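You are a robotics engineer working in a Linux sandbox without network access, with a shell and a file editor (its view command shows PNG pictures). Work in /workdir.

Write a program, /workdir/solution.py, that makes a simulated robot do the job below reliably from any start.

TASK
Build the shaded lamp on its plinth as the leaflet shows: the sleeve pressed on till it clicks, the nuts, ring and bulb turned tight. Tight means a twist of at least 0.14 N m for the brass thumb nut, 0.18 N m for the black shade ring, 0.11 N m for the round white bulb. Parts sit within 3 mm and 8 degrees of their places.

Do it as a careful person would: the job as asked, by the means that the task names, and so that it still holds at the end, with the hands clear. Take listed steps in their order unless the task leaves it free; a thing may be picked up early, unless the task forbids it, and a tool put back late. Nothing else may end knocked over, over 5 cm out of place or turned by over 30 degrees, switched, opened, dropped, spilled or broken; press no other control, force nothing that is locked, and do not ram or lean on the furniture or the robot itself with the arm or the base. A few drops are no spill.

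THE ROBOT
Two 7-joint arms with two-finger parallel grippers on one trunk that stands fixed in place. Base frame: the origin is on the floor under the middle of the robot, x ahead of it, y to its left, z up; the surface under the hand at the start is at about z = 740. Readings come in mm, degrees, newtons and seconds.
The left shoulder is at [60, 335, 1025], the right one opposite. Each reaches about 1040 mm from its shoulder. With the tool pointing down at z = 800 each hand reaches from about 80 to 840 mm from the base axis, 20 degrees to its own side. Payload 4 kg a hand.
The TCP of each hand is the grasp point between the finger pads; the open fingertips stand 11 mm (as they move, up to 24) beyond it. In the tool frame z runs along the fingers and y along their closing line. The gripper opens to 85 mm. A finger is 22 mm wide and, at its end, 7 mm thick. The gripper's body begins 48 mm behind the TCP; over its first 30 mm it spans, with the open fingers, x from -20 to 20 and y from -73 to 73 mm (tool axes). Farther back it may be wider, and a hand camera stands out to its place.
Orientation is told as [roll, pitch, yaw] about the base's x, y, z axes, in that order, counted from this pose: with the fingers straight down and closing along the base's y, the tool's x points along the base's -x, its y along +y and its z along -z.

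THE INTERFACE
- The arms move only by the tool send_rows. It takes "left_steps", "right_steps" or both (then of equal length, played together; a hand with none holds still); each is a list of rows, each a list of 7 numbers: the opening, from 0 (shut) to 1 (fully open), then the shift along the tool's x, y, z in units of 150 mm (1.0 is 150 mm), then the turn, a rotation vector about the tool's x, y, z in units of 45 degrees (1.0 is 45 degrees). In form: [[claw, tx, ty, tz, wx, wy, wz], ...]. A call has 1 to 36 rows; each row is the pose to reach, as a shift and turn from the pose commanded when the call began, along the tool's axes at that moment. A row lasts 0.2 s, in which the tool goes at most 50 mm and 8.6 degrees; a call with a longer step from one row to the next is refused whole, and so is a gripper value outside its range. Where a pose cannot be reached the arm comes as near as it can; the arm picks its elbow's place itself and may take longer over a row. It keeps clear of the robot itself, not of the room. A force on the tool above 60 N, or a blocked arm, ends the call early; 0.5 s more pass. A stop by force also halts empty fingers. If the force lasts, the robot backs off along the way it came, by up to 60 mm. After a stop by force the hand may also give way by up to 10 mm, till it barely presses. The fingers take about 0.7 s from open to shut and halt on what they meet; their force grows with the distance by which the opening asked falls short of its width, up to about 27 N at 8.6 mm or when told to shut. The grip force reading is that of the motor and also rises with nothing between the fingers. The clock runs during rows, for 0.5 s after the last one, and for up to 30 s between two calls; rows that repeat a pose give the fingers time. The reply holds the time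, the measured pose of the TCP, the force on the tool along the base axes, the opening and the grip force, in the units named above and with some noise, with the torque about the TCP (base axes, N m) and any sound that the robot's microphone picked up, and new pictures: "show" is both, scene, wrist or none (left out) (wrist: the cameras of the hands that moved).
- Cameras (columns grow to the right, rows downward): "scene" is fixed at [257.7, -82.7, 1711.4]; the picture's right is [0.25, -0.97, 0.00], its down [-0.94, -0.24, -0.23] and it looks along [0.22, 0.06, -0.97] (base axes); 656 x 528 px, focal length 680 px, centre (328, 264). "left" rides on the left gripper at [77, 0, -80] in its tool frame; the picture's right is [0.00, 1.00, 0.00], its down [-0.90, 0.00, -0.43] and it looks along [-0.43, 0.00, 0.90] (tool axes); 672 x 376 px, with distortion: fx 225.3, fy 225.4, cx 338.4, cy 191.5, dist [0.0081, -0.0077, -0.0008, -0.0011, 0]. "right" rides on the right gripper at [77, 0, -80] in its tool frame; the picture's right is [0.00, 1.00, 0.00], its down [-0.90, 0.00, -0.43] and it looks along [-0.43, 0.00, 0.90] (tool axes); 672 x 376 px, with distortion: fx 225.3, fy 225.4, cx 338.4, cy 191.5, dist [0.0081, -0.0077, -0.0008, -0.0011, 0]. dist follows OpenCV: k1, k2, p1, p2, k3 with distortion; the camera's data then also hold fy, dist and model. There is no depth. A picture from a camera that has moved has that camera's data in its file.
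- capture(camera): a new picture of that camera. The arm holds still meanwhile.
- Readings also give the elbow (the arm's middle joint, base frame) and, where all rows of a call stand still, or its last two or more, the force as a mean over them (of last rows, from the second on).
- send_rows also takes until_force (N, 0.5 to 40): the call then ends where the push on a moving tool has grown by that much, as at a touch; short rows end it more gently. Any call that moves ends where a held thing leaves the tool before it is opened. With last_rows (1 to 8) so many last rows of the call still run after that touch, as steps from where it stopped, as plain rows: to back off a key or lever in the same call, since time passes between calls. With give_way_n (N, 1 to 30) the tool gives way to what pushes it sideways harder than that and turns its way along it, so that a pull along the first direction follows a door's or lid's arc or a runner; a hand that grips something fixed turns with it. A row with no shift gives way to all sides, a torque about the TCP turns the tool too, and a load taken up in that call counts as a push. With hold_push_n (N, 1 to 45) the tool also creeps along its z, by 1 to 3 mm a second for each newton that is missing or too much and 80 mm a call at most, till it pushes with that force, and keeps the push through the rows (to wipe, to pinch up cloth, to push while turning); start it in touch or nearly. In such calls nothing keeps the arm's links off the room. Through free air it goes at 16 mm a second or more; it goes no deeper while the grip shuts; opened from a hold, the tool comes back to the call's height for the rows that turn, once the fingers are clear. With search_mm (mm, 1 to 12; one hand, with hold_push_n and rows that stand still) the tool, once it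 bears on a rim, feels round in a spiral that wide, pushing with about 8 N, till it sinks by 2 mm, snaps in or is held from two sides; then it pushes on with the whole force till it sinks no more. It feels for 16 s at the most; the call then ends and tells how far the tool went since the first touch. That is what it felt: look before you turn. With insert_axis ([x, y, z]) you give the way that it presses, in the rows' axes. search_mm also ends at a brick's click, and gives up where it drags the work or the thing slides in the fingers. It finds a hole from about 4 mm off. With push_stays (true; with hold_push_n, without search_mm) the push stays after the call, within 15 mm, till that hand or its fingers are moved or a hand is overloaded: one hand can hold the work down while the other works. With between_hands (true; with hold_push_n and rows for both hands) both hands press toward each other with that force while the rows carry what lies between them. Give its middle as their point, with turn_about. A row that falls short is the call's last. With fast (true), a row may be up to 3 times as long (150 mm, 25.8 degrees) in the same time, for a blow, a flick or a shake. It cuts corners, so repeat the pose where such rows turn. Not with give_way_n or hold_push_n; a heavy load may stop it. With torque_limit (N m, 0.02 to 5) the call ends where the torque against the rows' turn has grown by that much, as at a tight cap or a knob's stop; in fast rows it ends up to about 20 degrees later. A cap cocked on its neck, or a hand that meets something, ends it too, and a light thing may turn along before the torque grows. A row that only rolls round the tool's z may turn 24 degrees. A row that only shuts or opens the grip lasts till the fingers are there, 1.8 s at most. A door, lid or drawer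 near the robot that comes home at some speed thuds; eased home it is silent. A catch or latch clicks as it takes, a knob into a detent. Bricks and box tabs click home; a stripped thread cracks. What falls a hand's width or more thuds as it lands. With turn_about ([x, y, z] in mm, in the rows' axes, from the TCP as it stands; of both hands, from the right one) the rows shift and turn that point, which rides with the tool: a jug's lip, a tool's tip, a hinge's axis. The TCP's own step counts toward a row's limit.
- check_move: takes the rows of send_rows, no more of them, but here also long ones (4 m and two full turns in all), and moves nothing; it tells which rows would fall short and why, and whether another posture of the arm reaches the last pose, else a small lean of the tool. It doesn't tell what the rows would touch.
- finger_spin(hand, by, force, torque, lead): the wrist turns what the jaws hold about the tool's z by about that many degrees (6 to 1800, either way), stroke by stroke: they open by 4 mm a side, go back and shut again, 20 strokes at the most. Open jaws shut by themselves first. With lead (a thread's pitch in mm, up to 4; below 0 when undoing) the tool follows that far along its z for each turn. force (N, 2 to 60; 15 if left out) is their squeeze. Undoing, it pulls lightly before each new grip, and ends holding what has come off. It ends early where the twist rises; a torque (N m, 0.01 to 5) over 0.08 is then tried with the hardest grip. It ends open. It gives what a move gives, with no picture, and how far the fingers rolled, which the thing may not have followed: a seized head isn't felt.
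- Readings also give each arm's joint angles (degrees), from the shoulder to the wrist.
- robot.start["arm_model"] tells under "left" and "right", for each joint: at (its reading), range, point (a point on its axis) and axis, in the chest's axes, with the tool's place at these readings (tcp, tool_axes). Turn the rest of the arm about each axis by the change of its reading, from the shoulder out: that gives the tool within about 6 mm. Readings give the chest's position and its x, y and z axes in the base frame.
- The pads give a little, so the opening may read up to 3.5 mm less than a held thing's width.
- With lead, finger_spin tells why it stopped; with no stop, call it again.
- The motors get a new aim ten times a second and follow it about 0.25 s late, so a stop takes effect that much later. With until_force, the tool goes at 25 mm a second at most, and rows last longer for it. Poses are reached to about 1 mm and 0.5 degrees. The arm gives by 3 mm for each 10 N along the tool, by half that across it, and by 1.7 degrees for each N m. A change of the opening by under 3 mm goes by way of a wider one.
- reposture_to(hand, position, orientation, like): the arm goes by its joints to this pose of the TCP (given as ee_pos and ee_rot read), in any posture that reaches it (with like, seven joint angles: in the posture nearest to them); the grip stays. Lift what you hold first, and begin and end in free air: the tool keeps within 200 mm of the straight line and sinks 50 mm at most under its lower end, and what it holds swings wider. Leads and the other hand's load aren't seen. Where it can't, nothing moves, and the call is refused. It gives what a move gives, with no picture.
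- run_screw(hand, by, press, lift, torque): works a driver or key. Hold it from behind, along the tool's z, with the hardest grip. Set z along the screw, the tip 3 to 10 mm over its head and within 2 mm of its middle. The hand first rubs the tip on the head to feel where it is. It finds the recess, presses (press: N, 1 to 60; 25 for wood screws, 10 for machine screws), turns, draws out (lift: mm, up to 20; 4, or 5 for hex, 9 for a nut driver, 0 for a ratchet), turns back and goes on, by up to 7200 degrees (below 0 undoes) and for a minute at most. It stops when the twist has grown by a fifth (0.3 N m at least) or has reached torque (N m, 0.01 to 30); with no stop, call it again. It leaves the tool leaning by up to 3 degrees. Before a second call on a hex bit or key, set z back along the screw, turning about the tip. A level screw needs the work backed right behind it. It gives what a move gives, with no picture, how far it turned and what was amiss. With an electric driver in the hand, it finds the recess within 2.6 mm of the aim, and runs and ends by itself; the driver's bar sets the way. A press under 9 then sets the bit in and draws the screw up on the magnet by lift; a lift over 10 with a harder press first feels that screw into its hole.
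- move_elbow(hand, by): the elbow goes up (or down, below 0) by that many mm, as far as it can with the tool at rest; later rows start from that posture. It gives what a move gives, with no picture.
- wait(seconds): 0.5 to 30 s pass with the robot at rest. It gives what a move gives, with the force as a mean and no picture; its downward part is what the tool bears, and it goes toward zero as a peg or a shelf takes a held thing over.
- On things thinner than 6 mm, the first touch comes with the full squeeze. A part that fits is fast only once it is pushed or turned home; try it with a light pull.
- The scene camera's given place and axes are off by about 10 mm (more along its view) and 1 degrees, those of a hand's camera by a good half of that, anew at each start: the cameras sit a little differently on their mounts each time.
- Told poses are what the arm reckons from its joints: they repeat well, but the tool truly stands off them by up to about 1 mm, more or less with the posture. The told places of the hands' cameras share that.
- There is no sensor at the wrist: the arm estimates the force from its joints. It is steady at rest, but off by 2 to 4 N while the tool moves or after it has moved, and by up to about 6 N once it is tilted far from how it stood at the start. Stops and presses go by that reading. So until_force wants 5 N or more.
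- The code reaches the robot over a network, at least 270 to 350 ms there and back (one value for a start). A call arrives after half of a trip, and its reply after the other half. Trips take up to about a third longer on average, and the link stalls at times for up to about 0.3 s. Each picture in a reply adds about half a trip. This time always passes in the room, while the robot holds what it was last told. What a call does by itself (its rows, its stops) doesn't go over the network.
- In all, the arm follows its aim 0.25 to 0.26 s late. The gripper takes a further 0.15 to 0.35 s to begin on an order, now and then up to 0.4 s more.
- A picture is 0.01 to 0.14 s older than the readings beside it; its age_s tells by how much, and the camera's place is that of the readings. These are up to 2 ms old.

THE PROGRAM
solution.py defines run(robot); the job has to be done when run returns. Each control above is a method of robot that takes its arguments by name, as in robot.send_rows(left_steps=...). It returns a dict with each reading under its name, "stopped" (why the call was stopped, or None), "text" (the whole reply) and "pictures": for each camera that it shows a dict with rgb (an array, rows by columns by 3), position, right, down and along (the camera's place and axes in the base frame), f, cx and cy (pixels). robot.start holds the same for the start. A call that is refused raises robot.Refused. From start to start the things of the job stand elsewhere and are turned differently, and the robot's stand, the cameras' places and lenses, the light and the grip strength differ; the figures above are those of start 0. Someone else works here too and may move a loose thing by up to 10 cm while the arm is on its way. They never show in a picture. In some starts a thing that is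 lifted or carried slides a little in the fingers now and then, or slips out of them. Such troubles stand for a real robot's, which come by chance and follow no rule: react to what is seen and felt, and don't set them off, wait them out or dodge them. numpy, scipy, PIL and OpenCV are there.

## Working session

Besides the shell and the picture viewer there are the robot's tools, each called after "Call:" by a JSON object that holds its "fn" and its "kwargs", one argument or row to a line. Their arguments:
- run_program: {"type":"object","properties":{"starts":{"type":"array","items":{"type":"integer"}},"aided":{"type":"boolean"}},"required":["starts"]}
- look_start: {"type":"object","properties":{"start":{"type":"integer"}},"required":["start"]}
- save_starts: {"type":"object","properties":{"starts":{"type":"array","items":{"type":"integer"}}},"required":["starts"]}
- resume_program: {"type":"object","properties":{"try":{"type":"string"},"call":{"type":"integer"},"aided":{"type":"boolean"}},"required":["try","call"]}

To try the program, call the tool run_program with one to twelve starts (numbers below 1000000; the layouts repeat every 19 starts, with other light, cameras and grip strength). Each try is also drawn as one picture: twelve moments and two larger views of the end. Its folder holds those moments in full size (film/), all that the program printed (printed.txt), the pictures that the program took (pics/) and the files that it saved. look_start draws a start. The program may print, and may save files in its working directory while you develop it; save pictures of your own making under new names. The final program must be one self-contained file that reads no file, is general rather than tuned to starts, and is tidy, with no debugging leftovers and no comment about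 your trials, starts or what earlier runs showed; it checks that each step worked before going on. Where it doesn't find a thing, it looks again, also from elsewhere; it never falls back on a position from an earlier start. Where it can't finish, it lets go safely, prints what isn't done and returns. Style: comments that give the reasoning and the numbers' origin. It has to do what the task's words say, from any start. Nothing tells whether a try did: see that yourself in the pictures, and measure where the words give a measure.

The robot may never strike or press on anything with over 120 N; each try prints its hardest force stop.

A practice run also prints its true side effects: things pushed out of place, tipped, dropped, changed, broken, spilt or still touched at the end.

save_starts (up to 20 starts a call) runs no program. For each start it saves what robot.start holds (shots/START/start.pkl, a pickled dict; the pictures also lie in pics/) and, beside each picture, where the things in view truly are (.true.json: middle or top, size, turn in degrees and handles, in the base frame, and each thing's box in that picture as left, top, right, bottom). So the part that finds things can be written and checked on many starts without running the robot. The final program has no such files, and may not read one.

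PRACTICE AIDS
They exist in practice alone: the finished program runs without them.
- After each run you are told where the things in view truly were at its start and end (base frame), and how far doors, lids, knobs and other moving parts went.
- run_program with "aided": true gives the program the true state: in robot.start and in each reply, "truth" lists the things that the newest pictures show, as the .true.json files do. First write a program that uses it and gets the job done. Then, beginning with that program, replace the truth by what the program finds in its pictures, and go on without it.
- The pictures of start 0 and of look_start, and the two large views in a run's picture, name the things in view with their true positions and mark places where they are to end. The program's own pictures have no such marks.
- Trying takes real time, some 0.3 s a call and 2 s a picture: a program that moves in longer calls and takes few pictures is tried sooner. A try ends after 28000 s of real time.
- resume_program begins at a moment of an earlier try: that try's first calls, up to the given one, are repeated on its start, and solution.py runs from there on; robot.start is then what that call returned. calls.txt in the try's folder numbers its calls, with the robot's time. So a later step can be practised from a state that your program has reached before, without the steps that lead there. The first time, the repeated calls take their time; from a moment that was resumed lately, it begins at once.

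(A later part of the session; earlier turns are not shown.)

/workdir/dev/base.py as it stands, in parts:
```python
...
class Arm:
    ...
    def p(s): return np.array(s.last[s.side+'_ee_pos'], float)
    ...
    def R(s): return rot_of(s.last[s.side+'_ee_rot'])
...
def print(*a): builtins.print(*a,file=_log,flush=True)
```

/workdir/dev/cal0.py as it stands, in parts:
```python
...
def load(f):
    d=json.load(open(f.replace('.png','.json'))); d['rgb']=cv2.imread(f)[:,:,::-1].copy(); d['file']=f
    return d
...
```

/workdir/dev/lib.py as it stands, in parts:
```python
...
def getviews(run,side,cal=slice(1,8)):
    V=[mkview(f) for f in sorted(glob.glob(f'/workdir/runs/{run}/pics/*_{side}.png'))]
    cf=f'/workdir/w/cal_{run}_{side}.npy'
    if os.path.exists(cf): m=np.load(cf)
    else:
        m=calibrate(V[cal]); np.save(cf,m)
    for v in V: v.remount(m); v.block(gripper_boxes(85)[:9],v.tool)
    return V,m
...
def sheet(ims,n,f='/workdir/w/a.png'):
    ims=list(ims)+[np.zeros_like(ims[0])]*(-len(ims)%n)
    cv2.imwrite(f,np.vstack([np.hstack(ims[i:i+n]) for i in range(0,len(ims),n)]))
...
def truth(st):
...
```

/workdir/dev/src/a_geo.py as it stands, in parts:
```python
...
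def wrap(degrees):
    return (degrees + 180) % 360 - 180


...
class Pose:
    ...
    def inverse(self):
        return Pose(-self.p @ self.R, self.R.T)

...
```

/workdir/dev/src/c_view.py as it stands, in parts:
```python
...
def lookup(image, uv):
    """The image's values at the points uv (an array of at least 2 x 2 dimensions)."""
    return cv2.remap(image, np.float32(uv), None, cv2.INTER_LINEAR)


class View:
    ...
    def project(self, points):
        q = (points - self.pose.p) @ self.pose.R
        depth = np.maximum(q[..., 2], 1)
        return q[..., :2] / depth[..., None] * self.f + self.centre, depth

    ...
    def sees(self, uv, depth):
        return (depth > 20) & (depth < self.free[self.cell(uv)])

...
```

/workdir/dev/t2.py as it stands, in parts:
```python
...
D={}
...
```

```bash
cd /workdir && cat dev/src/c_view.py dev/lib.py dev/t2.py
```

```text
# ---------------------------------------------------------------- pictures

def lookup(image, uv):
    """The image's values at the points uv (an array of at least 2 x 2 dimensions)."""
    return cv2.remap(image, np.float32(uv), None, cv2.INTER_LINEAR)


class View:
    """One picture, freed of its distortion, with the place it was taken from."""

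    CELL = 4        # pixels, the grid of the map of what blocks the sight

    def __init__(self, picture, mount=np.zeros(6)):
        self.f = np.array([picture['f'], picture.get('fy', picture['f'])])
        self.centre = np.array([picture['cx'], picture['cy']])
        self.K = np.array([[self.f[0], 0, self.centre[0]], [0, self.f[1], self.centre[1]], [0, 0, 1]])
        self.size = picture['rgb'].shape[1::-1]
        source, _ = cv2.initUndistortRectifyMap(self.K, np.array(picture.get('dist', np.zeros(5)), float),
                                                None, self.K, self.size, cv2.CV_32FC2)
        self.rgb = cv2.remap(np.ascontiguousarray(picture['rgb']), source, None, cv2.INTER_CUBIC,
                             borderMode=cv2.BORDER_REPLICATE)
        axes = np.array([picture['right'], picture['down'], picture['along']], float).T
        self.told = Pose(picture['position'], Rotation.from_matrix(axes).as_matrix())
        self.remount(mount)
        self.free = np.full((self.size[1] // self.CELL, self.size[0] // self.CELL), 1e4, np.float32)
        self.free[[0, -1]] = self.free[:, [0, -1]] = 0
        self.maps = {}

    def remount(self, mount):
        """Corrects the told place by a shift and a turn in the camera's own axes."""
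        self.pose = self.told @ Pose(mount[:3], turn(mount[3:], 1))

    def project(self, points):
        q = (points - self.pose.p) @ self.pose.R
        depth = np.maximum(q[..., 2], 1)
        return q[..., :2] / depth[..., None] * self.f + self.centre, depth

    def rays(self, uv):
        """Directions in the camera's axes, of depth 1."""
        return np.concatenate([(uv - self.centre) / self.f, np.ones_like(uv[..., :1])], -1)

    def block(self, boxes=(), tool=None, points=None):
        """Notes how far the sight goes before it meets the hand's boxes or a held thing's points."""
        rows, columns = self.free.shape
        cells = (np.stack(np.meshgrid(np.arange(columns), np.arange(rows)), -1) + 0.5) * self.CELL
        depth = np.full_like(self.free, 1e4)
        for box in boxes:
            seen_from = tool.inverse() @ self.pose
            t = (box - seen_from.p)[:, None, None] / (self.rays(cells) @ seen_from.R.T + 1e-9)
            near, far = t.min(0).max(-1), t.max(0).min(-1)
            depth = np.where((near < far) & (near > 0), np.minimum(depth, near), depth)
        if points is not None:
            uv, d = self.project(points)
            np.minimum.at(depth, self.cell(uv), d)
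        self.free = np.minimum(self.free, cv2.erode(np.float32(depth), np.ones((3, 3), np.uint8)))

    def cell(self, uv):
        index = (uv / self.CELL).astype(int)
        return index[..., 1].clip(0, self.free.shape[0] - 1), index[..., 0].clip(0, self.free.shape[1] - 1)

    def sees(self, uv, depth):
        return (depth > 20) & (depth < self.free[self.cell(uv)])

    def edges(self, blur):
        """Per pixel, at twice the size: the colour gradient with its angle doubled, so that
        either polarity counts alike; as it is, and scaled to level off at 1 for clear edges."""
        if blur not in self.maps:
            big = cv2.resize(np.float32(self.rgb), None, fx=2, fy=2, interpolation=cv2.INTER_CUBIC)
            big = cv2.GaussianBlur(big, None, 2 * blur)
            gx, gy = (cv2.Sobel(big, -1, dx, 1 - dx, scale=0.25) for dx in (1, 0))
            total = np.ones((1, 3), np.float32)
            xx, yy, xy = (cv2.transform(a * b, total) for a, b in ((gx, gx), (gy, gy), (gx, gy)))
            faint = (2.5 + 0.01 * cv2.transform(big, total)) / math.sqrt(blur)
            raw = np.dstack([xx - yy, 2 * xy])
            self.maps[blur] = np.dstack([raw, raw / (xx + yy + faint ** 2)[..., None]])
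        return self.maps[blur]

    def across(self, points, ways):
        """Where edge points fall in the picture, whether they are in sight, and the edge's normal."""
        uv, depth = self.project(points)
        along = unit(self.project(points + 0.5 * ways)[0] - uv)
        return uv, self.sees(uv, depth), np.stack([-along[..., 1], along[..., 0]], -1)

    def edge_strength(self, blur, uv, normal):
        """The two measures of edges() at uv, for edges with these normals."""
        m = lookup(self.edges(blur), 2 * uv + 0.5)
        c, s = normal[..., 0] ** 2 - normal[..., 1] ** 2, 2 * normal[..., 0] * normal[..., 1]
        return m[..., 0] * c + m[..., 1] * s, m[..., 2] * c + m[..., 3] * s


def calibrate(views):
    """The camera's error on its mount: the one that makes the rays to each spot, seen in two of
    the pictures, meet. Returns None if too few spots were matched."""
    sift = cv2.SIFT_create(contrastThreshold=0.012, enable_precise_upscale=True)
    spots = []
    for view in views:
        keys, marks = sift.detectAndCompute(cv2.cvtColor(view.rgb, cv2.COLOR_RGB2GRAY), None)
        uv = np.array([k.pt for k in keys])
        use = (np.array([k.size for k in keys]) < 10) & view.sees(uv, 150)
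        spots.append((unit(view.rays(uv[use])), np.sqrt(marks / marks.sum(1, keepdims=True))[use]))
    pairs, rays = [], []
    for i, a in enumerate(views):
        for j, b in enumerate(views[:i]):
            alike = spots[i][1] @ spots[j][1].T
            best, top = alike.argmax(1), np.sort(alike, 1)[:, -2:]
            sure = (alike.argmax(0)[best] == np.arange(len(best))) & (1 - top[:, 1] < 0.64 * (1 - top[:, 0]))
            ra, rb = spots[i][0][sure], spots[j][0][best[sure]]
            wa, wb, base = ra @ a.told.R.T, rb @ b.told.R.T, b.told.p - a.told.p
            square = np.cross(wa, wb)
            size = (square ** 2).sum(1) + 1e-9
            ta, tb = ((np.cross(base, w) * square).sum(1) / size for w in (wb, wa))
            near = (abs(square @ base) < 25 * np.sqrt(size)) & (np.minimum(ta, tb) > 120) & (np.maximum(ta, tb) < 700)
            pairs += [(i, j)] * near.sum()
            rays.append(np.stack([ra[near], rb[near]], 1))
    if len(pairs) < 150:
        return None
    pairs, rays = np.array(pairs), np.vstack(rays)

    def misses(mount):
        for view in views:
            view.remount(mount)
        axes, places = np.array([v.pose.R for v in views]), np.array([v.pose.p for v in views])
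        wa, wb = np.einsum('npij,npj->pni', axes[pairs], rays)
        base = places[pairs[:, 1]] - places[pairs[:, 0]]
        spread = (np.cross(base, wa) ** 2 + np.cross(base, wb) ** 2).sum(1)
        return (np.cross(wa, wb) * base).sum(1) / np.sqrt(spread) * views[0].f[0]

    mount = np.zeros(6)
    for pixels in (3, 1, 0.4):
        mount = least_squares(misses, mount, loss='cauchy', f_scale=pixels).x
    misses(mount)
    return mount


# ---------------------------------------------------------------- fitting a shape to pictures

def fit(shape, pose, views, shift=(5, 5, 5), twist=(10, 10, 10), reach=4.0):
    """Moves the shape until its outline lies on the pictures' edges. shift (mm) and twist
    (degrees) say how far off the given pose may be, along and about the base's axes; reach is
    how far, in pixels, edges are first looked for. Returns the pose, the share of the outline
    that lies on an edge, and how much outline was in sight (about 1 for each 2 mm)."""
    stiffness = np.diag(1 / np.r_[shift, np.radians(twist)] ** 2)
    moved, share, amount = np.zeros(6), 0.0, 0.0
    for pixels in [reach, reach] + list(np.geomspace(reach, 1.5, 4)) + [1.5]:
        steps = np.arange(-math.ceil(2 * pixels) - 1, math.ceil(2 * pixels) + 2) / 2
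        middle = pose(shape.middle)
        H, g, share, amount = stiffness.copy(), -stiffness @ moved, 0.0, 0.0
        for view in views:
            rows = shape.outline(pose.inverse()(view.pose.p))
            points = pose(rows[:, :3])
            uv, seen, normal = view.across(points, rows[:, 3:6] @ pose.R.T)
            if seen.sum() < 5:
                continue
            points, uv, normal, weight = points[seen], uv[seen], normal[seen], rows[seen, 6]
            raw, clear = view.edge_strength(0.6, uv[:, None] + normal[:, None] * steps[:, None], normal[:, None])
            raw = np.sqrt(np.maximum(raw, 0))
            before, here, after = raw[:, :-2], raw[:, 1:-1], raw[:, 2:]
            appeal = ((here >= before) & (here > after)) * here ** 0.5 * np.exp(-(steps[1:-1] / pixels) ** 2)
            pick = np.arange(len(uv)), appeal.argmax(1)
            bend = np.minimum(before[pick] - 2 * here[pick] + after[pick], -1e-6)
            off = steps[1:-1][pick[1]] + np.clip(0.25 * (before[pick] - after[pick]) / bend, -0.25, 0.25)
            trust = weight * (appeal[pick] > 0) * np.maximum(clear[:, 1:-1][pick], 0)
            share += trust @ np.exp(-(off / 0.9) ** 2)
            amount += weight.sum()
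            # Pixels across the edge for each mm that a point moves. Neighbouring points err
            # together, so each counts as good to 1 pixel only.
            q = (points - view.pose.p) @ view.pose.R
            slope = normal * view.f / q[:, 2:]
            slope = np.c_[slope, -(slope * q[:, :2]).sum(1) / q[:, 2]] @ view.pose.R.T
            J = np.c_[slope, np.cross(points - middle, slope)]
            trust /= 1 + (off / (0.4 * pixels)) ** 2
            H += (J.T * trust) @ J
            g += (J.T * trust) @ off
        step = np.linalg.solve(H, g)
        moved += step
        R = Rotation.from_rotvec(step[3:]).as_matrix() @ pose.R
        pose = Pose(middle + step[:3] - R @ shape.middle, R)
    return pose, share / max(amount, 1), amount
import sys,json,glob,os,pickle,time
exec(''.join(open(f).read() for f in sorted(glob.glob('/workdir/dev/src/*.py'))))
def loadpic(f):
    d=json.load(open(f.replace('.png','.json'))); d['rgb']=cv2.imread(f)[:,:,::-1].copy(); return d
CAM=Pose([77,0,-80],np.array([[0,1,0],[-0.9024,0,-0.4309],[-0.4309,0,0.9024]]).T)
def mkview(f,mount=np.zeros(6),w=85):
    v=View(loadpic(f),mount); v.file=f; v.tool=v.told@CAM.inverse(); v.w=w
    return v
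def getviews(run,side,cal=slice(1,8)):
    V=[mkview(f) for f in sorted(glob.glob(f'/workdir/runs/{run}/pics/*_{side}.png'))]
    cf=f'/workdir/w/cal_{run}_{side}.npy'
    if os.path.exists(cf): m=np.load(cf)
    else:
        m=calibrate(V[cal]); np.save(cf,m)
    for v in V: v.remount(m); v.block(gripper_boxes(85)[:9],v.tool)
    return V,m
def draw(v,items,c,half,out=300,gamma=0.8):
    uv,d=v.project(np.array(c,float)); s=out/(2*half*225/d)
    M=np.array([[-s,0,out/2+s*uv[0]],[0,-s,out/2+s*uv[1]]])
    im=cv2.warpAffine(np.ascontiguousarray((255*(v.rgb/255.)**gamma).astype(np.uint8)[:,:,::-1]),M,(out,out),flags=cv2.INTER_CUBIC)
    for shape,pose in items:
        rows=shape.outline(pose.inverse()(v.pose.p)); p,d=v.project(pose(rows[:,:3])); ok=v.sees(p,d)
        for q,o in zip(p@M[:,:2].T+M[:,2],ok): cv2.circle(im,(int(q[0]*16),int(q[1]*16)),14,(255,0,255) if o else (255,128,0),-1,cv2.LINE_AA,4)
    return im
def sheet(ims,n,f='/workdir/w/a.png'):
    ims=list(ims)+[np.zeros_like(ims[0])]*(-len(ims)%n)
    cv2.imwrite(f,np.vstack([np.hstack(ims[i:i+n]) for i in range(0,len(ims),n)]))
SH={'thumb nut':NUT,'contact insert':INSERT,'sleeve':SLEEVE,'shade ring':RING,'white bulb':BULB,'porcelain':HOLDER,'enamel':SHADE}
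def truth(st):
    T={}
    for f in glob.glob(f'/workdir/shots/{st%19}/pics/*.true.json'):
        j=json.load(open(f))
        for x in j if isinstance(j,list) else j['things']: T[(x['name'],tuple(x['centre']))]=x
    T=list(T.values())
    b=[t for t in T if t['name']=='shaded lamp work board'][0]
    B=Pose([*b['centre'][:2],752],turn(UP,b['yaw']+90))
    return T,B
exec(open('/workdir/dev/lib.py').read())
import matplotlib; matplotlib.use('Agg'); import matplotlib.pyplot as plt
D={}
def grid(u0,u1,v0,v1,z,s=6): 
    u,v=np.meshgrid(np.arange(u0,u1,s),np.arange(v0,v1,s)); return np.c_[u.ravel(),v.ravel(),np.full(u.size,z)]
for st in (21,23,27,29,31,36):
    T,B=truth(st)
    for side in ('left','right'):
        V,m=getviews(f'006_start{st}',side); mats=[]
        for v in V[1:]:
            im=cv2.GaussianBlur(np.float32(v.rgb),None,0.8)
            def col(P):
                uv,d=v.project(P); ok=v.sees(uv,d)&(d<380); 
                return lookup(im,uv[ok][None])[0] if ok.sum()>3 else np.zeros((0,3))
            c=col(B(grid(-115,115,-255,255,0))); 
            if len(c)<200: continue
            mat=np.median(c,0); mats.append(mat)
            add=lambda k,c: D.setdefault(k,[]).append(np.log((c+6)/(mat+6)))
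            add('mat',c[::10]); add('table',col(B(grid(-150,-135,-255,255,-12)))[::2]); add('plinth',col(B(grid(10,90,-35,35,22)))[::3]); add('rim',col(B(grid(-123,-122,-255,255,0))))
            add('floor',col(B(grid(-100,100,330,400,-12,15))))
            for k,S in SH.items():
                for t in T:
                    if k in t['name'] and t['tilt']<2 and not(st==27 and 'bulb' in k):
                        p=Pose([*t['centre'][:2],t['foot_top_z'][0]],turn(UP,t['yaw'])); sk=S.skin[::max(1,len(S.skin)//80)]
                        add(k,col(p(sk[S.in_sight(sk,p.inverse()(v.pose.p))])))
        print(st,side,np.median(mats,0).round(),np.std(np.log(mats),0).round(2))
fig,ax=plt.subplots(4,6,figsize=(16,10))
for i,(k,L) in enumerate(D.items()):
    x=np.vstack(L); l=x.mean(1); a=x[:,0]-x[:,1]; b=x[:,1]-x[:,2]
    A=ax[i//6*2,i%6]; A.hist2d(a,b,60,[[-.3,1.3],[-.4,1.6]],cmap='gray_r',norm=matplotlib.colors.PowerNorm(.4)); A.set_title(k+' R-G vs G-B'); A.grid()
    A=ax[i//6*2+1,i%6]; A.hist2d(a,l,60,[[-.3,1.3],[-2.2,1.2]],cmap='gray_r',norm=matplotlib.colors.PowerNorm(.4)); A.set_title('R-G vs lum'); A.grid()
plt.tight_layout(); plt.savefig('w/a.png',dpi=90)
```

```bash
cd /workdir && python - <<'E'
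s=open('dev/t2.py').read()
s=s.replace("import matplotlib; matplotlib.use('Agg'); import matplotlib.pyplot as plt\n","")
s=s[:s.index('fig,ax')]+'''
pickle.dump(D,open('w/cols.pkl','wb'))
def hist(a,b,ra,rb,title):
    H,_,_=np.histogram2d(b,a,80,[rb,ra]); im=(255-255*(H/H.max())**.4)[::-1].astype(np.uint8)
    im=cv2.cvtColor(cv2.resize(im,(240,240),interpolation=cv2.INTER_NEAREST),cv2.COLOR_GRAY2BGR)
    for x in np.arange(-3,3,.5):
        c=(0,0,255) if x==0 else (255,200,150)
        px=int((x-ra[0])/(ra[1]-ra[0])*240); cv2.line(im,(px,0),(px,240),c)
        py=int(240-(x-rb[0])/(rb[1]-rb[0])*240); cv2.line(im,(0,py),(240,py),c)
    cv2.putText(im,title,(4,14),0,.45,(0,100,0)); cv2.rectangle(im,(0,0),(239,239),(0,0,0)); return im
A=[];Bq=[]
for k,L in D.items():
    x=np.vstack(L); l=x.mean(1); a=x[:,0]-x[:,1]; b=x[:,1]-x[:,2]
    A.append(hist(a,b,[-.3,1.5],[-.4,1.6],k+' RG/GB')); Bq.append(hist(a,l,[-.3,1.5],[-2.2,1.4],'RG/lum'))
sheet(A[:6]+Bq[:6]+A[6:]+Bq[6:],6)
'''
open('dev/t2.py','w').write(s)
E
python dev/t2.py; cat dev/base.py
```

```text
21 left [ 95. 114. 101.] [0.06 0.08 0.08]
21 right [ 84. 102.  95.] [0.07 0.08 0.09]
23 left [ 86. 115. 107.] [0.07 0.06 0.06]
23 right [102. 123. 110.] [0.06 0.1  0.11]
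27 left [ 90. 112. 104.] [0.05 0.05 0.06]
27 right [74. 88. 80.] [0.11 0.11 0.13]
29 left [ 90. 107.  99.] [0.05 0.06 0.06]
29 right [ 87. 105.  96.] [0.07 0.08 0.09]
31 left [ 96. 122. 114.] [0.05 0.05 0.06]
31 right [ 89. 113. 108.] [0.08 0.1  0.11]
36 left [ 91. 119. 114.] [0.05 0.07 0.07]
36 right [ 82. 107.  99.] [0.09 0.11 0.12]
import math, pickle, time
import numpy as np, cv2
from scipy.spatial.transform import Rotation as Rot
R0 = np.diag([-1.0, 1.0, -1.0])
def rot_of(rpy): return Rot.from_euler('xyz', rpy, degrees=True).as_matrix() @ R0
def down(yaw=0, pitch=0, roll=0): return rot_of([roll, pitch, yaw])
class Arm:
    def __init__(s, robot, side):
        s.r, s.side = robot, side; s.last = robot.start; s.open = robot.start[side+'_grip_width']/85.2 if robot.start[side+'_finger_force']<3 else 0
        s.open=min(1,s.open)
    @property
    def p(s): return np.array(s.last[s.side+'_ee_pos'], float)
    @property
    def R(s): return rot_of(s.last[s.side+'_ee_rot'])
    def send(s, rows, **kw):
        s.last = s.r.send_rows(**{s.side+'_steps': [list(map(float,r)) for r in rows]}, **kw); return s.last
    def go(s, p=None, R=None, op=None, step=40, hold=0, **kw):
        if op is not None: s.open = op
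        p = s.p if p is None else np.array(p, float); R = s.R if R is None else R
        d = s.R.T @ (p - s.p); w = Rot.from_matrix(s.R.T @ R).as_rotvec(degrees=True)
        n = max(1, math.ceil(np.linalg.norm(d)/step), math.ceil(np.linalg.norm(w)/8))
        rows = [[s.open, *(d*k/n/150), *(w*k/n/45)] for k in range(1, n+1)]
        rows += [rows[-1]]*hold
        return s.send(rows, **kw)
    def st(s, tag=''):
        l=s.last; k=s.side
        print(tag, 't', l['time'], l[k+'_ee_pos'], l[k+'_ee_rot'], 'F', l[k+'_ft_force'], 'T', l[k+'_torque'], 'w', l[k+'_grip_width'], 'ff', l[k+'_finger_force'], 'j7', l[k+'_joint angles'][-1], 'stop', l['stopped'], extra(l))
def extra(l):
    return [x for x in l['text'].split('\n') if not x.startswith(('left_','right_','time','chest'))]
def things(r, key):
    return [t for t in r['truth'] if key in t['name']]
def tip(w): return 11 + math.sqrt(56.8**2 - (37.04-(85-w)/2)**2) - 43.04
def _call(s, name, tag="", **kw):
    s.last = getattr(s.r, name)(**kw); s.st(tag or name); s.open=min(1,s.last[s.side+"_grip_width"]/85); return s.last
Arm.call=_call
def _grip(s, w, **kw):
    s.open=w/85; return s.send([[s.open,0,0,0,0,0,0]], **kw)
Arm.grip=_grip
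def _to(s,p,R=None,**kw):
    s.go(p,R); return s.go(p,R,hold=1,**kw)
Arm.to=_to
def _dz(s,d,step=2,**kw):
    n=max(1,math.ceil(abs(d)/step)); v=s.R.T@np.array([0,0,d])
    return s.send([[s.open,*(v*k/n/150),0,0,0] for k in range(1,n+1)],**kw)
Arm.dz=_dz
def _still(s,n=2,**kw): return s.send([[s.open,0,0,0,0,0,0]]*n,**kw)
Arm.still=_still
def extra(l):
    return [x for x in l['text'].split('\n') if not x.startswith(('left_','right_','time','chest','left joints','right joints'))]
def _st(s, tag=''):
    l=s.last; k=s.side
    print(tag, 't%.0f'%l['time'], l[k+'_ee_pos'], l[k+'_ee_rot'], 'F', l[k+'_ft_force'], 'Tz', l[k+'_torque'][2], 'w', l[k+'_grip_width'], 'ff', l[k+'_finger_force'], 'j7', l[k+'_joint angles'][-1], l['stopped'] or '', extra(l) or '')
Arm.st=_st
def tr(A,key):
    print('   truth',key,[(t['centre'],t['yaw'],t['tilt']) for t in things(A.last,key)])
T0=time.time()
_st0=Arm.st
def _st2(s,tag=''):
    l=s.last; k=s.side
    ex=[x for x in extra(l) if not x.startswith('stopped')]
    print(tag, 't%.0f/%.0f'%(l['time'],time.time()-T0), l[k+'_ee_pos'], l[k+'_ee_rot'], 'F', l[k+'_ft_force'], 'Tz', l[k+'_torque'][2], 'w', l[k+'_grip_width'], 'ff', l[k+'_finger_force'], 'j7', l[k+'_joint angles'][-1], (l['stopped'] or '').split(';')[0], ex or '')
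Arm.st=_st2
def _roll(s,deg,step=24,feed=0,**kw):
    n=max(1,math.ceil(abs(deg)/step))
    return s.send([[s.open,0,0,feed*k/n/150,0,0,deg*k/n/45] for k in range(1,n+1)],**kw)
Arm.roll=_roll
def j7(A): return A.last[A.side+'_joint angles'][-1]
import builtins
_log=open('log.txt','w')
def print(*a): builtins.print(*a,file=_log,flush=True)
```

View /workdir/start0/pics/000_scene.png

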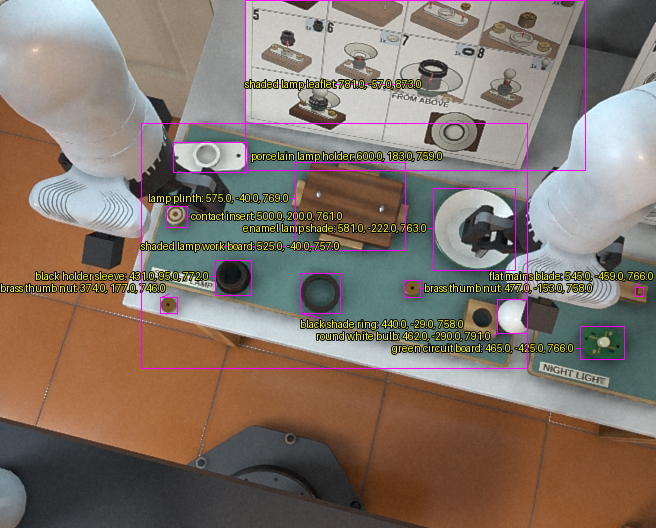

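View /workdir/w/a.png

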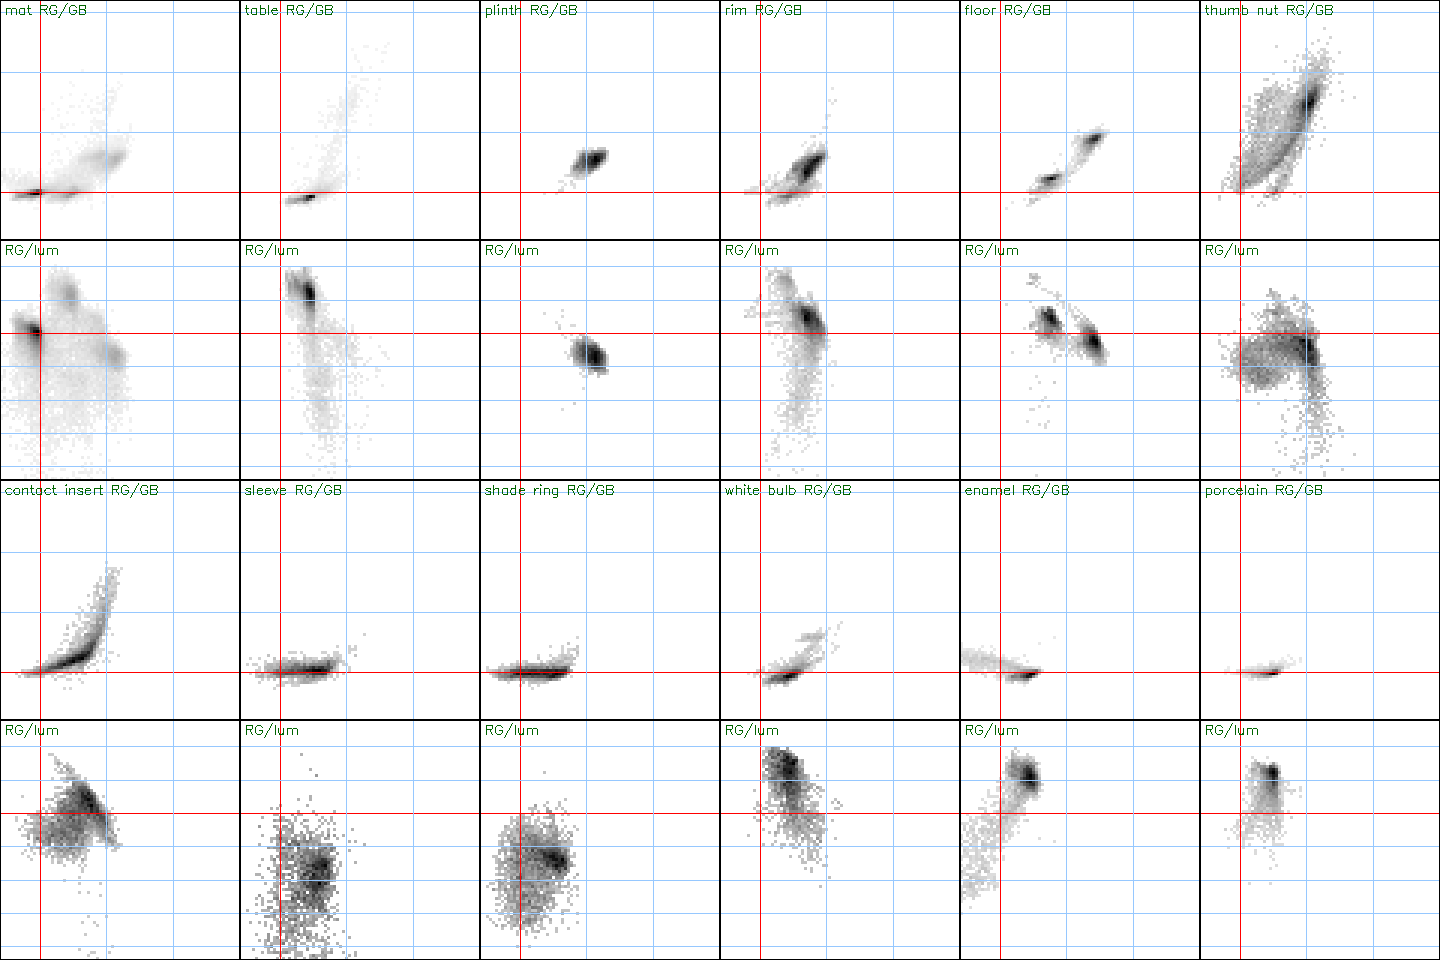

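```bash
cd /workdir && cat > w/q.py <<'E'
exec(open('/workdir/dev/lib.py').read())
for st in range(19):
    T,B=truth(st); I=B.inverse()
    o=[]
    for t in T:
        if 'shaded lamp leaflet' in t['name'] or 'white bulb' in t['name']:
            o.append((t['name'][-7:],I(t['centre']).round().tolist(),round(wrap(t['yaw']-np.degrees(np.arctan2(B.R[1,0],B.R[0,0])))),t['tilt'],t['foot_top_z']))
    print(st,B.p[:2],o)
print(set(t['name'] for st in range(19) for t in truth(st)[0]))
s=pickle.load(open('shots/0/start.pkl','rb')); print(s.keys()); print(s['arm_model']['left']); print(s['text'])
E
python w/q.py; head -c 1500 runs/006_start21/calls.txt; ls runs/006_start21; head -c 1500 runs/006_start21/printed.txt
```

```text
0 [525. -40.] [('te bulb', [-63.0, -250.0, 39.0], -141, 0, [752.0, 831.0]), ('leaflet', [256.0, -17.0, 121.0], -87, 0, [740.0, 1005.0])]
1 [375. -40.] [('te bulb', [-120.0, -231.0, 39.0], 162, 0, [752.0, 831.0]), ('leaflet', [278.0, -13.0, 121.0], -91, 0, [740.0, 1005.0])]
2 [375. -90.] [('te bulb', [-68.0, -215.0, 39.0], -90, 0, [752.0, 831.0]), ('leaflet', [283.0, 29.0, 121.0], -90, 0, [740.0, 1005.0])]
3 [475.  60.] [('te bulb', [-93.0, 43.0, 39.0], 0, 0, [752.0, 831.0]), ('leaflet', [273.0, -30.0, 121.0], -91, 0, [740.0, 1005.0])]
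4 [375.  60.] [('te bulb', [-138.0, -107.0, 27.0], -15, 0, [740.0, 819.0]), ('leaflet', [266.0, -1.0, 121.0], -85, 0, [740.0, 1005.0])]
5 [475. -40.] [('te bulb', [-141.0, -112.0, 27.0], -42, 0, [740.0, 819.0]), ('leaflet', [278.0, -25.0, 121.0], -92, 0, [740.0, 1005.0])]
6 [425.  60.] [('te bulb', [-142.0, -202.0, 27.0], 165, 0, [740.0, 819.0]), ('leaflet', [249.0, -34.0, 121.0], -93, 0, [740.0, 1005.0])]
7 [475.  60.] [('te bulb', [-72.0, -30.0, 39.0], -51, 0, [752.0, 831.0]), ('leaflet', [264.0, -64.0, 121.0], -93, 0, [740.0, 1005.0])]
8 [475. -40.] [('te bulb', [-57.0, -13.0, 39.0], 85, 0, [752.0, 831.0]), ('leaflet', [253.0, 22.0, 121.0], -89, 0, [740.0, 1005.0])]
9 [525.  10.] [('te bulb', [-68.0, -215.0, 39.0], -90, 0, [752.0, 831.0]), ('leaflet', [278.0, 35.0, 121.0], -89, 0, [740.0, 1005.0])]
10 [576.  25.] [('te bulb', [-141.0, -202.0, 27.0], 63, 0, [740.0, 819.0]), ('leaflet', [279.0, 6.0, 121.0], -88, 0, [740.0, 1005.0])]
11 [375. 110.] [('te bulb', [-81.0, -173.0, 39.0], 6, 0, [752.0, 831.0]), ('leaflet', [250.0, -33.0, 121.0], -92, 0, [740.0, 1005.0])]
12 [375.  60.] [('te bulb', [-140.0, -215.0, 27.0], 89, 0, [740.0, 819.0]), ('leaflet', [271.0, -21.0, 121.0], -95, 0, [740.0, 1005.0])]
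13 [475.  60.] [('te bulb', [-91.0, -35.0, 39.0], -130, 0, [752.0, 831.0]), ('leaflet', [268.0, -13.0, 121.0], -87, 0, [740.0, 1005.0])]
14 [525. -40.] [('te bulb', [-66.0, -93.0, 39.0], -97, 0, [752.0, 830.0]), ('leaflet', [266.0, 2.0, 121.0], -86, 0, [740.0, 1005.0])]
15 [375. -40.] [('te bulb', [-100.0, -255.0, 39.0], -177, 0, [752.0, 831.0]), ('leaflet', [262.0, -51.0, 121.0], -93, 0, [740.0, 1005.0])]
16 [475.  10.] [('te bulb', [-68.0, -215.0, 39.0], -90, 0, [752.0, 831.0]), ('leaflet', [247.0, -4.0, 121.0], -92, 0, [740.0, 1005.0])]
17 [375. -40.] [('te bulb', [-140.0, -214.0, 27.0], -125, 0, [740.0, 819.0]), ('leaflet', [269.0, 20.0, 121.0], -93, 0, [740.0, 1005.0])]
18 [425. -90.] [('te bulb', [-111.0, -211.0, 39.0], 125, 0, [752.0, 830.0]), ('leaflet', [280.0, 26.0, 121.0], -88, 0, [740.0, 1005.0])]
{'shaded lamp leaflet', 'round white bulb', 'contact insert', 'lamp plinth', 'green circuit board', 'black shade ring', 'porcelain lamp holder', 'black holder sleeve', 'enamel lamp shade', 'shaded lamp work board', 'night light back shell', 'flat mains blade', 'night light leaflet', 'brass thumb nut', 'orange pin keeper', 'door lever'}
dict_keys(['stopped', 'text', 'time', 'left_ee_pos', 'left_ee_rot', 'left_ft_force', 'left_torque', 'left_grip_width', 'left_finger_force', 'left_joint angles', 'left_elbow', 'right_ee_pos', 'right_ee_rot', 'right_ft_force', 'right_torque', 'right_grip_width', 'right_finger_force', 'right_joint angles', 'right_elbow', 'chest position', 'chest axes', 'pictures', 'arm_model'])
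{'at': [-2.46, 22.0, -43.75, 83.7, 15.12, 80.4, 138.33], 'range': [[-175.0, 175.0], [-126.0, 126.0], [-175.0, 175.0], [2.0, 145.0], [-175.0, 175.0], [-117.0, 117.0], [-175.0, 175.0]], 'point': [[60.0, 330.0, -128.4], [59.8, 335.4, 0.0], [138.2, 345.1, 195.1], [213.1, 343.7, 391.8], [362.5, 202.2, 358.6], [440.3, 132.5, 340.9], [439.9, 132.2, 173.4]], 'axis': [[0.0, 0.0, -1.0], [-0.043, 0.9991, 0.0], [0.3742, 0.0161, 0.9272], [0.6095, 0.7493, -0.259], [0.7357, -0.6563, -0.1673], [0.6654, 0.7465, -0.0019], [-0.0017, -0.0011, -1.0]], 'slides': [False, False, False, False, False, False, False], 'tcp': [439.7, 132.0, 31.4], 'tool_axes': [[-1.0, 0.0007, 0.0017], [0.0007, 1.0, -0.0011], [-0.0017, -0.0011, -1.0]]}
time: 0.0
left_ee_pos: [439.7, 132.2, 1056.3]
left_ee_rot: [-0.1, 0.1, 0.0]
left_ft_force: [0.0, 0.0, 0.0]
left_torque: [0.0, 0.0, 0.0]
left_grip_width: 85.2
left_finger_force: 0.0
left_joint angles: [-2.5, 22.0, -43.7, 83.7, 15.1, 80.4, 138.3]
left_elbow: [213.1, 343.9, 1417.2]
right_ee_pos: [486.0, -243.5, 1000.5]
right_ee_rot: [0.0, -0.1, 0.0]
right_ft_force: [0.0, 0.0, 0.0]
right_torque: [0.0, 0.0, 0.0]
right_grip_width: 85.2
right_finger_force: 0.0
right_joint angles: [-25.0, 29.8, -56.8, 90.0, 25.6, 74.1, 144.6]
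right_elbow: [242.0, -424.0, 1393.0]
chest position: [-0.2, -0.1, 1024.8]
chest axes: [[1.0, 0.0004, 0.0], [-0.0004, 1.0, 0.0], [0.0, 0.0, 1.0]]
1 2.2 s send_rows
2 4.5 s send_rows
3 7.5 s send_rows
4 9.7 s send_rows
5 13.5 s send_rows
6 15.9 s send_rows
7 21.9 s send_rows
8 24.5 s send_rows
9 25.8 s send_rows
10 28.5 s send_rows
11 29.8 s send_rows
12 33.1 s send_rows
13 34.4 s send_rows
14 35.6 s send_rows
15 37.0 s send_rows
16 40.4 s send_rows
17 41.8 s send_rows
18 43.5 s send_rows
19 44.9 s send_rows
20 48.1 s send_rows
21 49.5 s send_rows
22 51.1 s send_rows
23 52.4 s send_rows
24 55.8 s send_rows
25 57.0 s send_rows
26 58.2 s send_rows
27 59.5 s send_rows
28 63.0 s send_rows
29 64.4 s send_rows
30 66.8 s send_rows
31 67.9 s send_rows
32 70.3 s send_rows
33 71.5 s send_rows
34 74.7 s send_rows
35 76.0 s send_rows
36 77.5 s send_rows
37 78.7 s send_rows
38 82.0 s send_rows
39 83.2 s send_rows
40 84.6 s send_rows
41 85.9 s send_rows
42 89.4 s send_rows
43 90.8 s send_rows
44 93.3 s send_rows
calls.txt
film
film.png
pics
printed.txt
solution.py
truth.json
wall 1798051525.1562743
L t2/5 [420.1, 220.3, 1060.0] [-0.1, 8.0, -0.2] F [1.5, 0.0, 1.5] Tz -0.02 w 85.3 ff 0.1 j7 159.9  
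R t2/5 [420.0, -219.7, 1060.3] [-0.1, 7.9, -0.1] F [0.7, -0.5, 0.9] Tz 0.01 w 85.3 ff 0.0 j7 -175.5  
L t4/9 [315.1, 109.3, 981.3] [0.3, 15.0, 0.3] F [-0.1, 2.7, 0.6] Tz 0.08 w 85.3 ff 0.1 j7 141.0  
R t4/9 [314.3, -289.9, 981.4] [0.0, 14.9, -0.1] F [1.4, -0.1, 0.7] Tz 0.17 w 85.3 ff 0.0 j7 -159.2  
L t8/13 [355.0, 170.1, 921.8] [0.1, 5.3, 60.2] F [0.7, 0.1, 0.5] Tz -0.11 w 85.3 ff 0.1 j7 96.9  
R t8/13 [355.6, -350.2, 922.1] [-0.5, 5.3, -59.8] F [0.5, -0.2, 1.5] Tz -0.17 w 85.3 ff 0.0 j7 -165.9  
L t10/17 [367.5, 157.6, 941.3] [-0.8, 8.0, 97.3] F [0.7, 1.4, 0.6] Tz 0.05 w 85.3 ff 0.1 j7 63.2  ['right hand out of reach, approached as far as the arm can: row 5 (row 5: joint 6, 7 at its end (1 is at the shoulder); short by 6.0 mm and 7.0 degrees)']
R t10/17 [364.6, -340.0, 936.8] [0.7, 7.6, -90.2] F [0.1, -0.2, -0.3] Tz -0.11 w 85.3 ff 0.0 j7 -175.5  ['right hand out of reach, approached as far as the arm can: row 5 (row 5: joint 6, 7 at its end (1 is at the shoulder); short by 6.0 mm and 7.0 degrees)']
L t14/23 [394.9, 129.3, 882.0] [-15.1, -0.2, -0.2] F [0.7, 2.5, 1.2] Tz -0.04 w 85.3 ff 0.0 j7 160.4  
R t14/23 [395.2, -310.0, 882.4] [15.1, 0.1, 0.0] F [0.7, -0.4, -0.1] Tz -0.04 w 85.3 ff 0.0 j7 -102.8  
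L t16/27 [283.2, 107.6, 882.6] [-4.4, -11.7, -10.7] F [0.0, 2.9, 1.8] Tz -0.19 w 85.3 ff 0.1 j7 126.0  ['right hand out of reach, approached as far as t
```

```bash
cd /workdir && cat > w/q2.py <<'E'
exec(open('/workdir/dev/lib.py').read())
# orthophotos of the bench at two heights
ims=[]
for st in (21,27):
    T,B=truth(st); V=getviews(f'006_start{st}','left')[0][1:]+getviews(f'006_start{st}','right')[0][1:]
    for z in (10,):
        v_,u_=np.meshgrid(np.arange(330,-400,-.6),np.arange(230,-200,-.6)); P=B(np.dstack([u_,v_,0*u_+z]))
        S=[]
        for v in V:
            uv,d=v.project(P); c=np.float32(lookup(v.rgb,uv)); c[~(v.sees(uv,d)&(d<330))]=np.nan; S.append(c)
        im=np.nan_to_num(np.nanmedian(S,0)).astype(np.uint8)[:,:,::-1].copy()
        for u in range(-200,230,50): cv2.line(im,(0,int((230-u)/.6)),(15,int((230-u)/.6)),(0,0,255)); cv2.putText(im,str(u),(16,int((230-u)/.6)+4),0,.4,(0,0,255))
        for w in range(-400,330,50): cv2.line(im,(int((330-w)/.6),0),(int((330-w)/.6),15),(0,0,255)); cv2.putText(im,str(w),(int((330-w)/.6)-10,26),0,.4,(0,0,255))
        ims.append(im)
sheet(ims,1)
E
python w/q2.py 2>&1 | grep -v Warn
```

```text
(no output)
```

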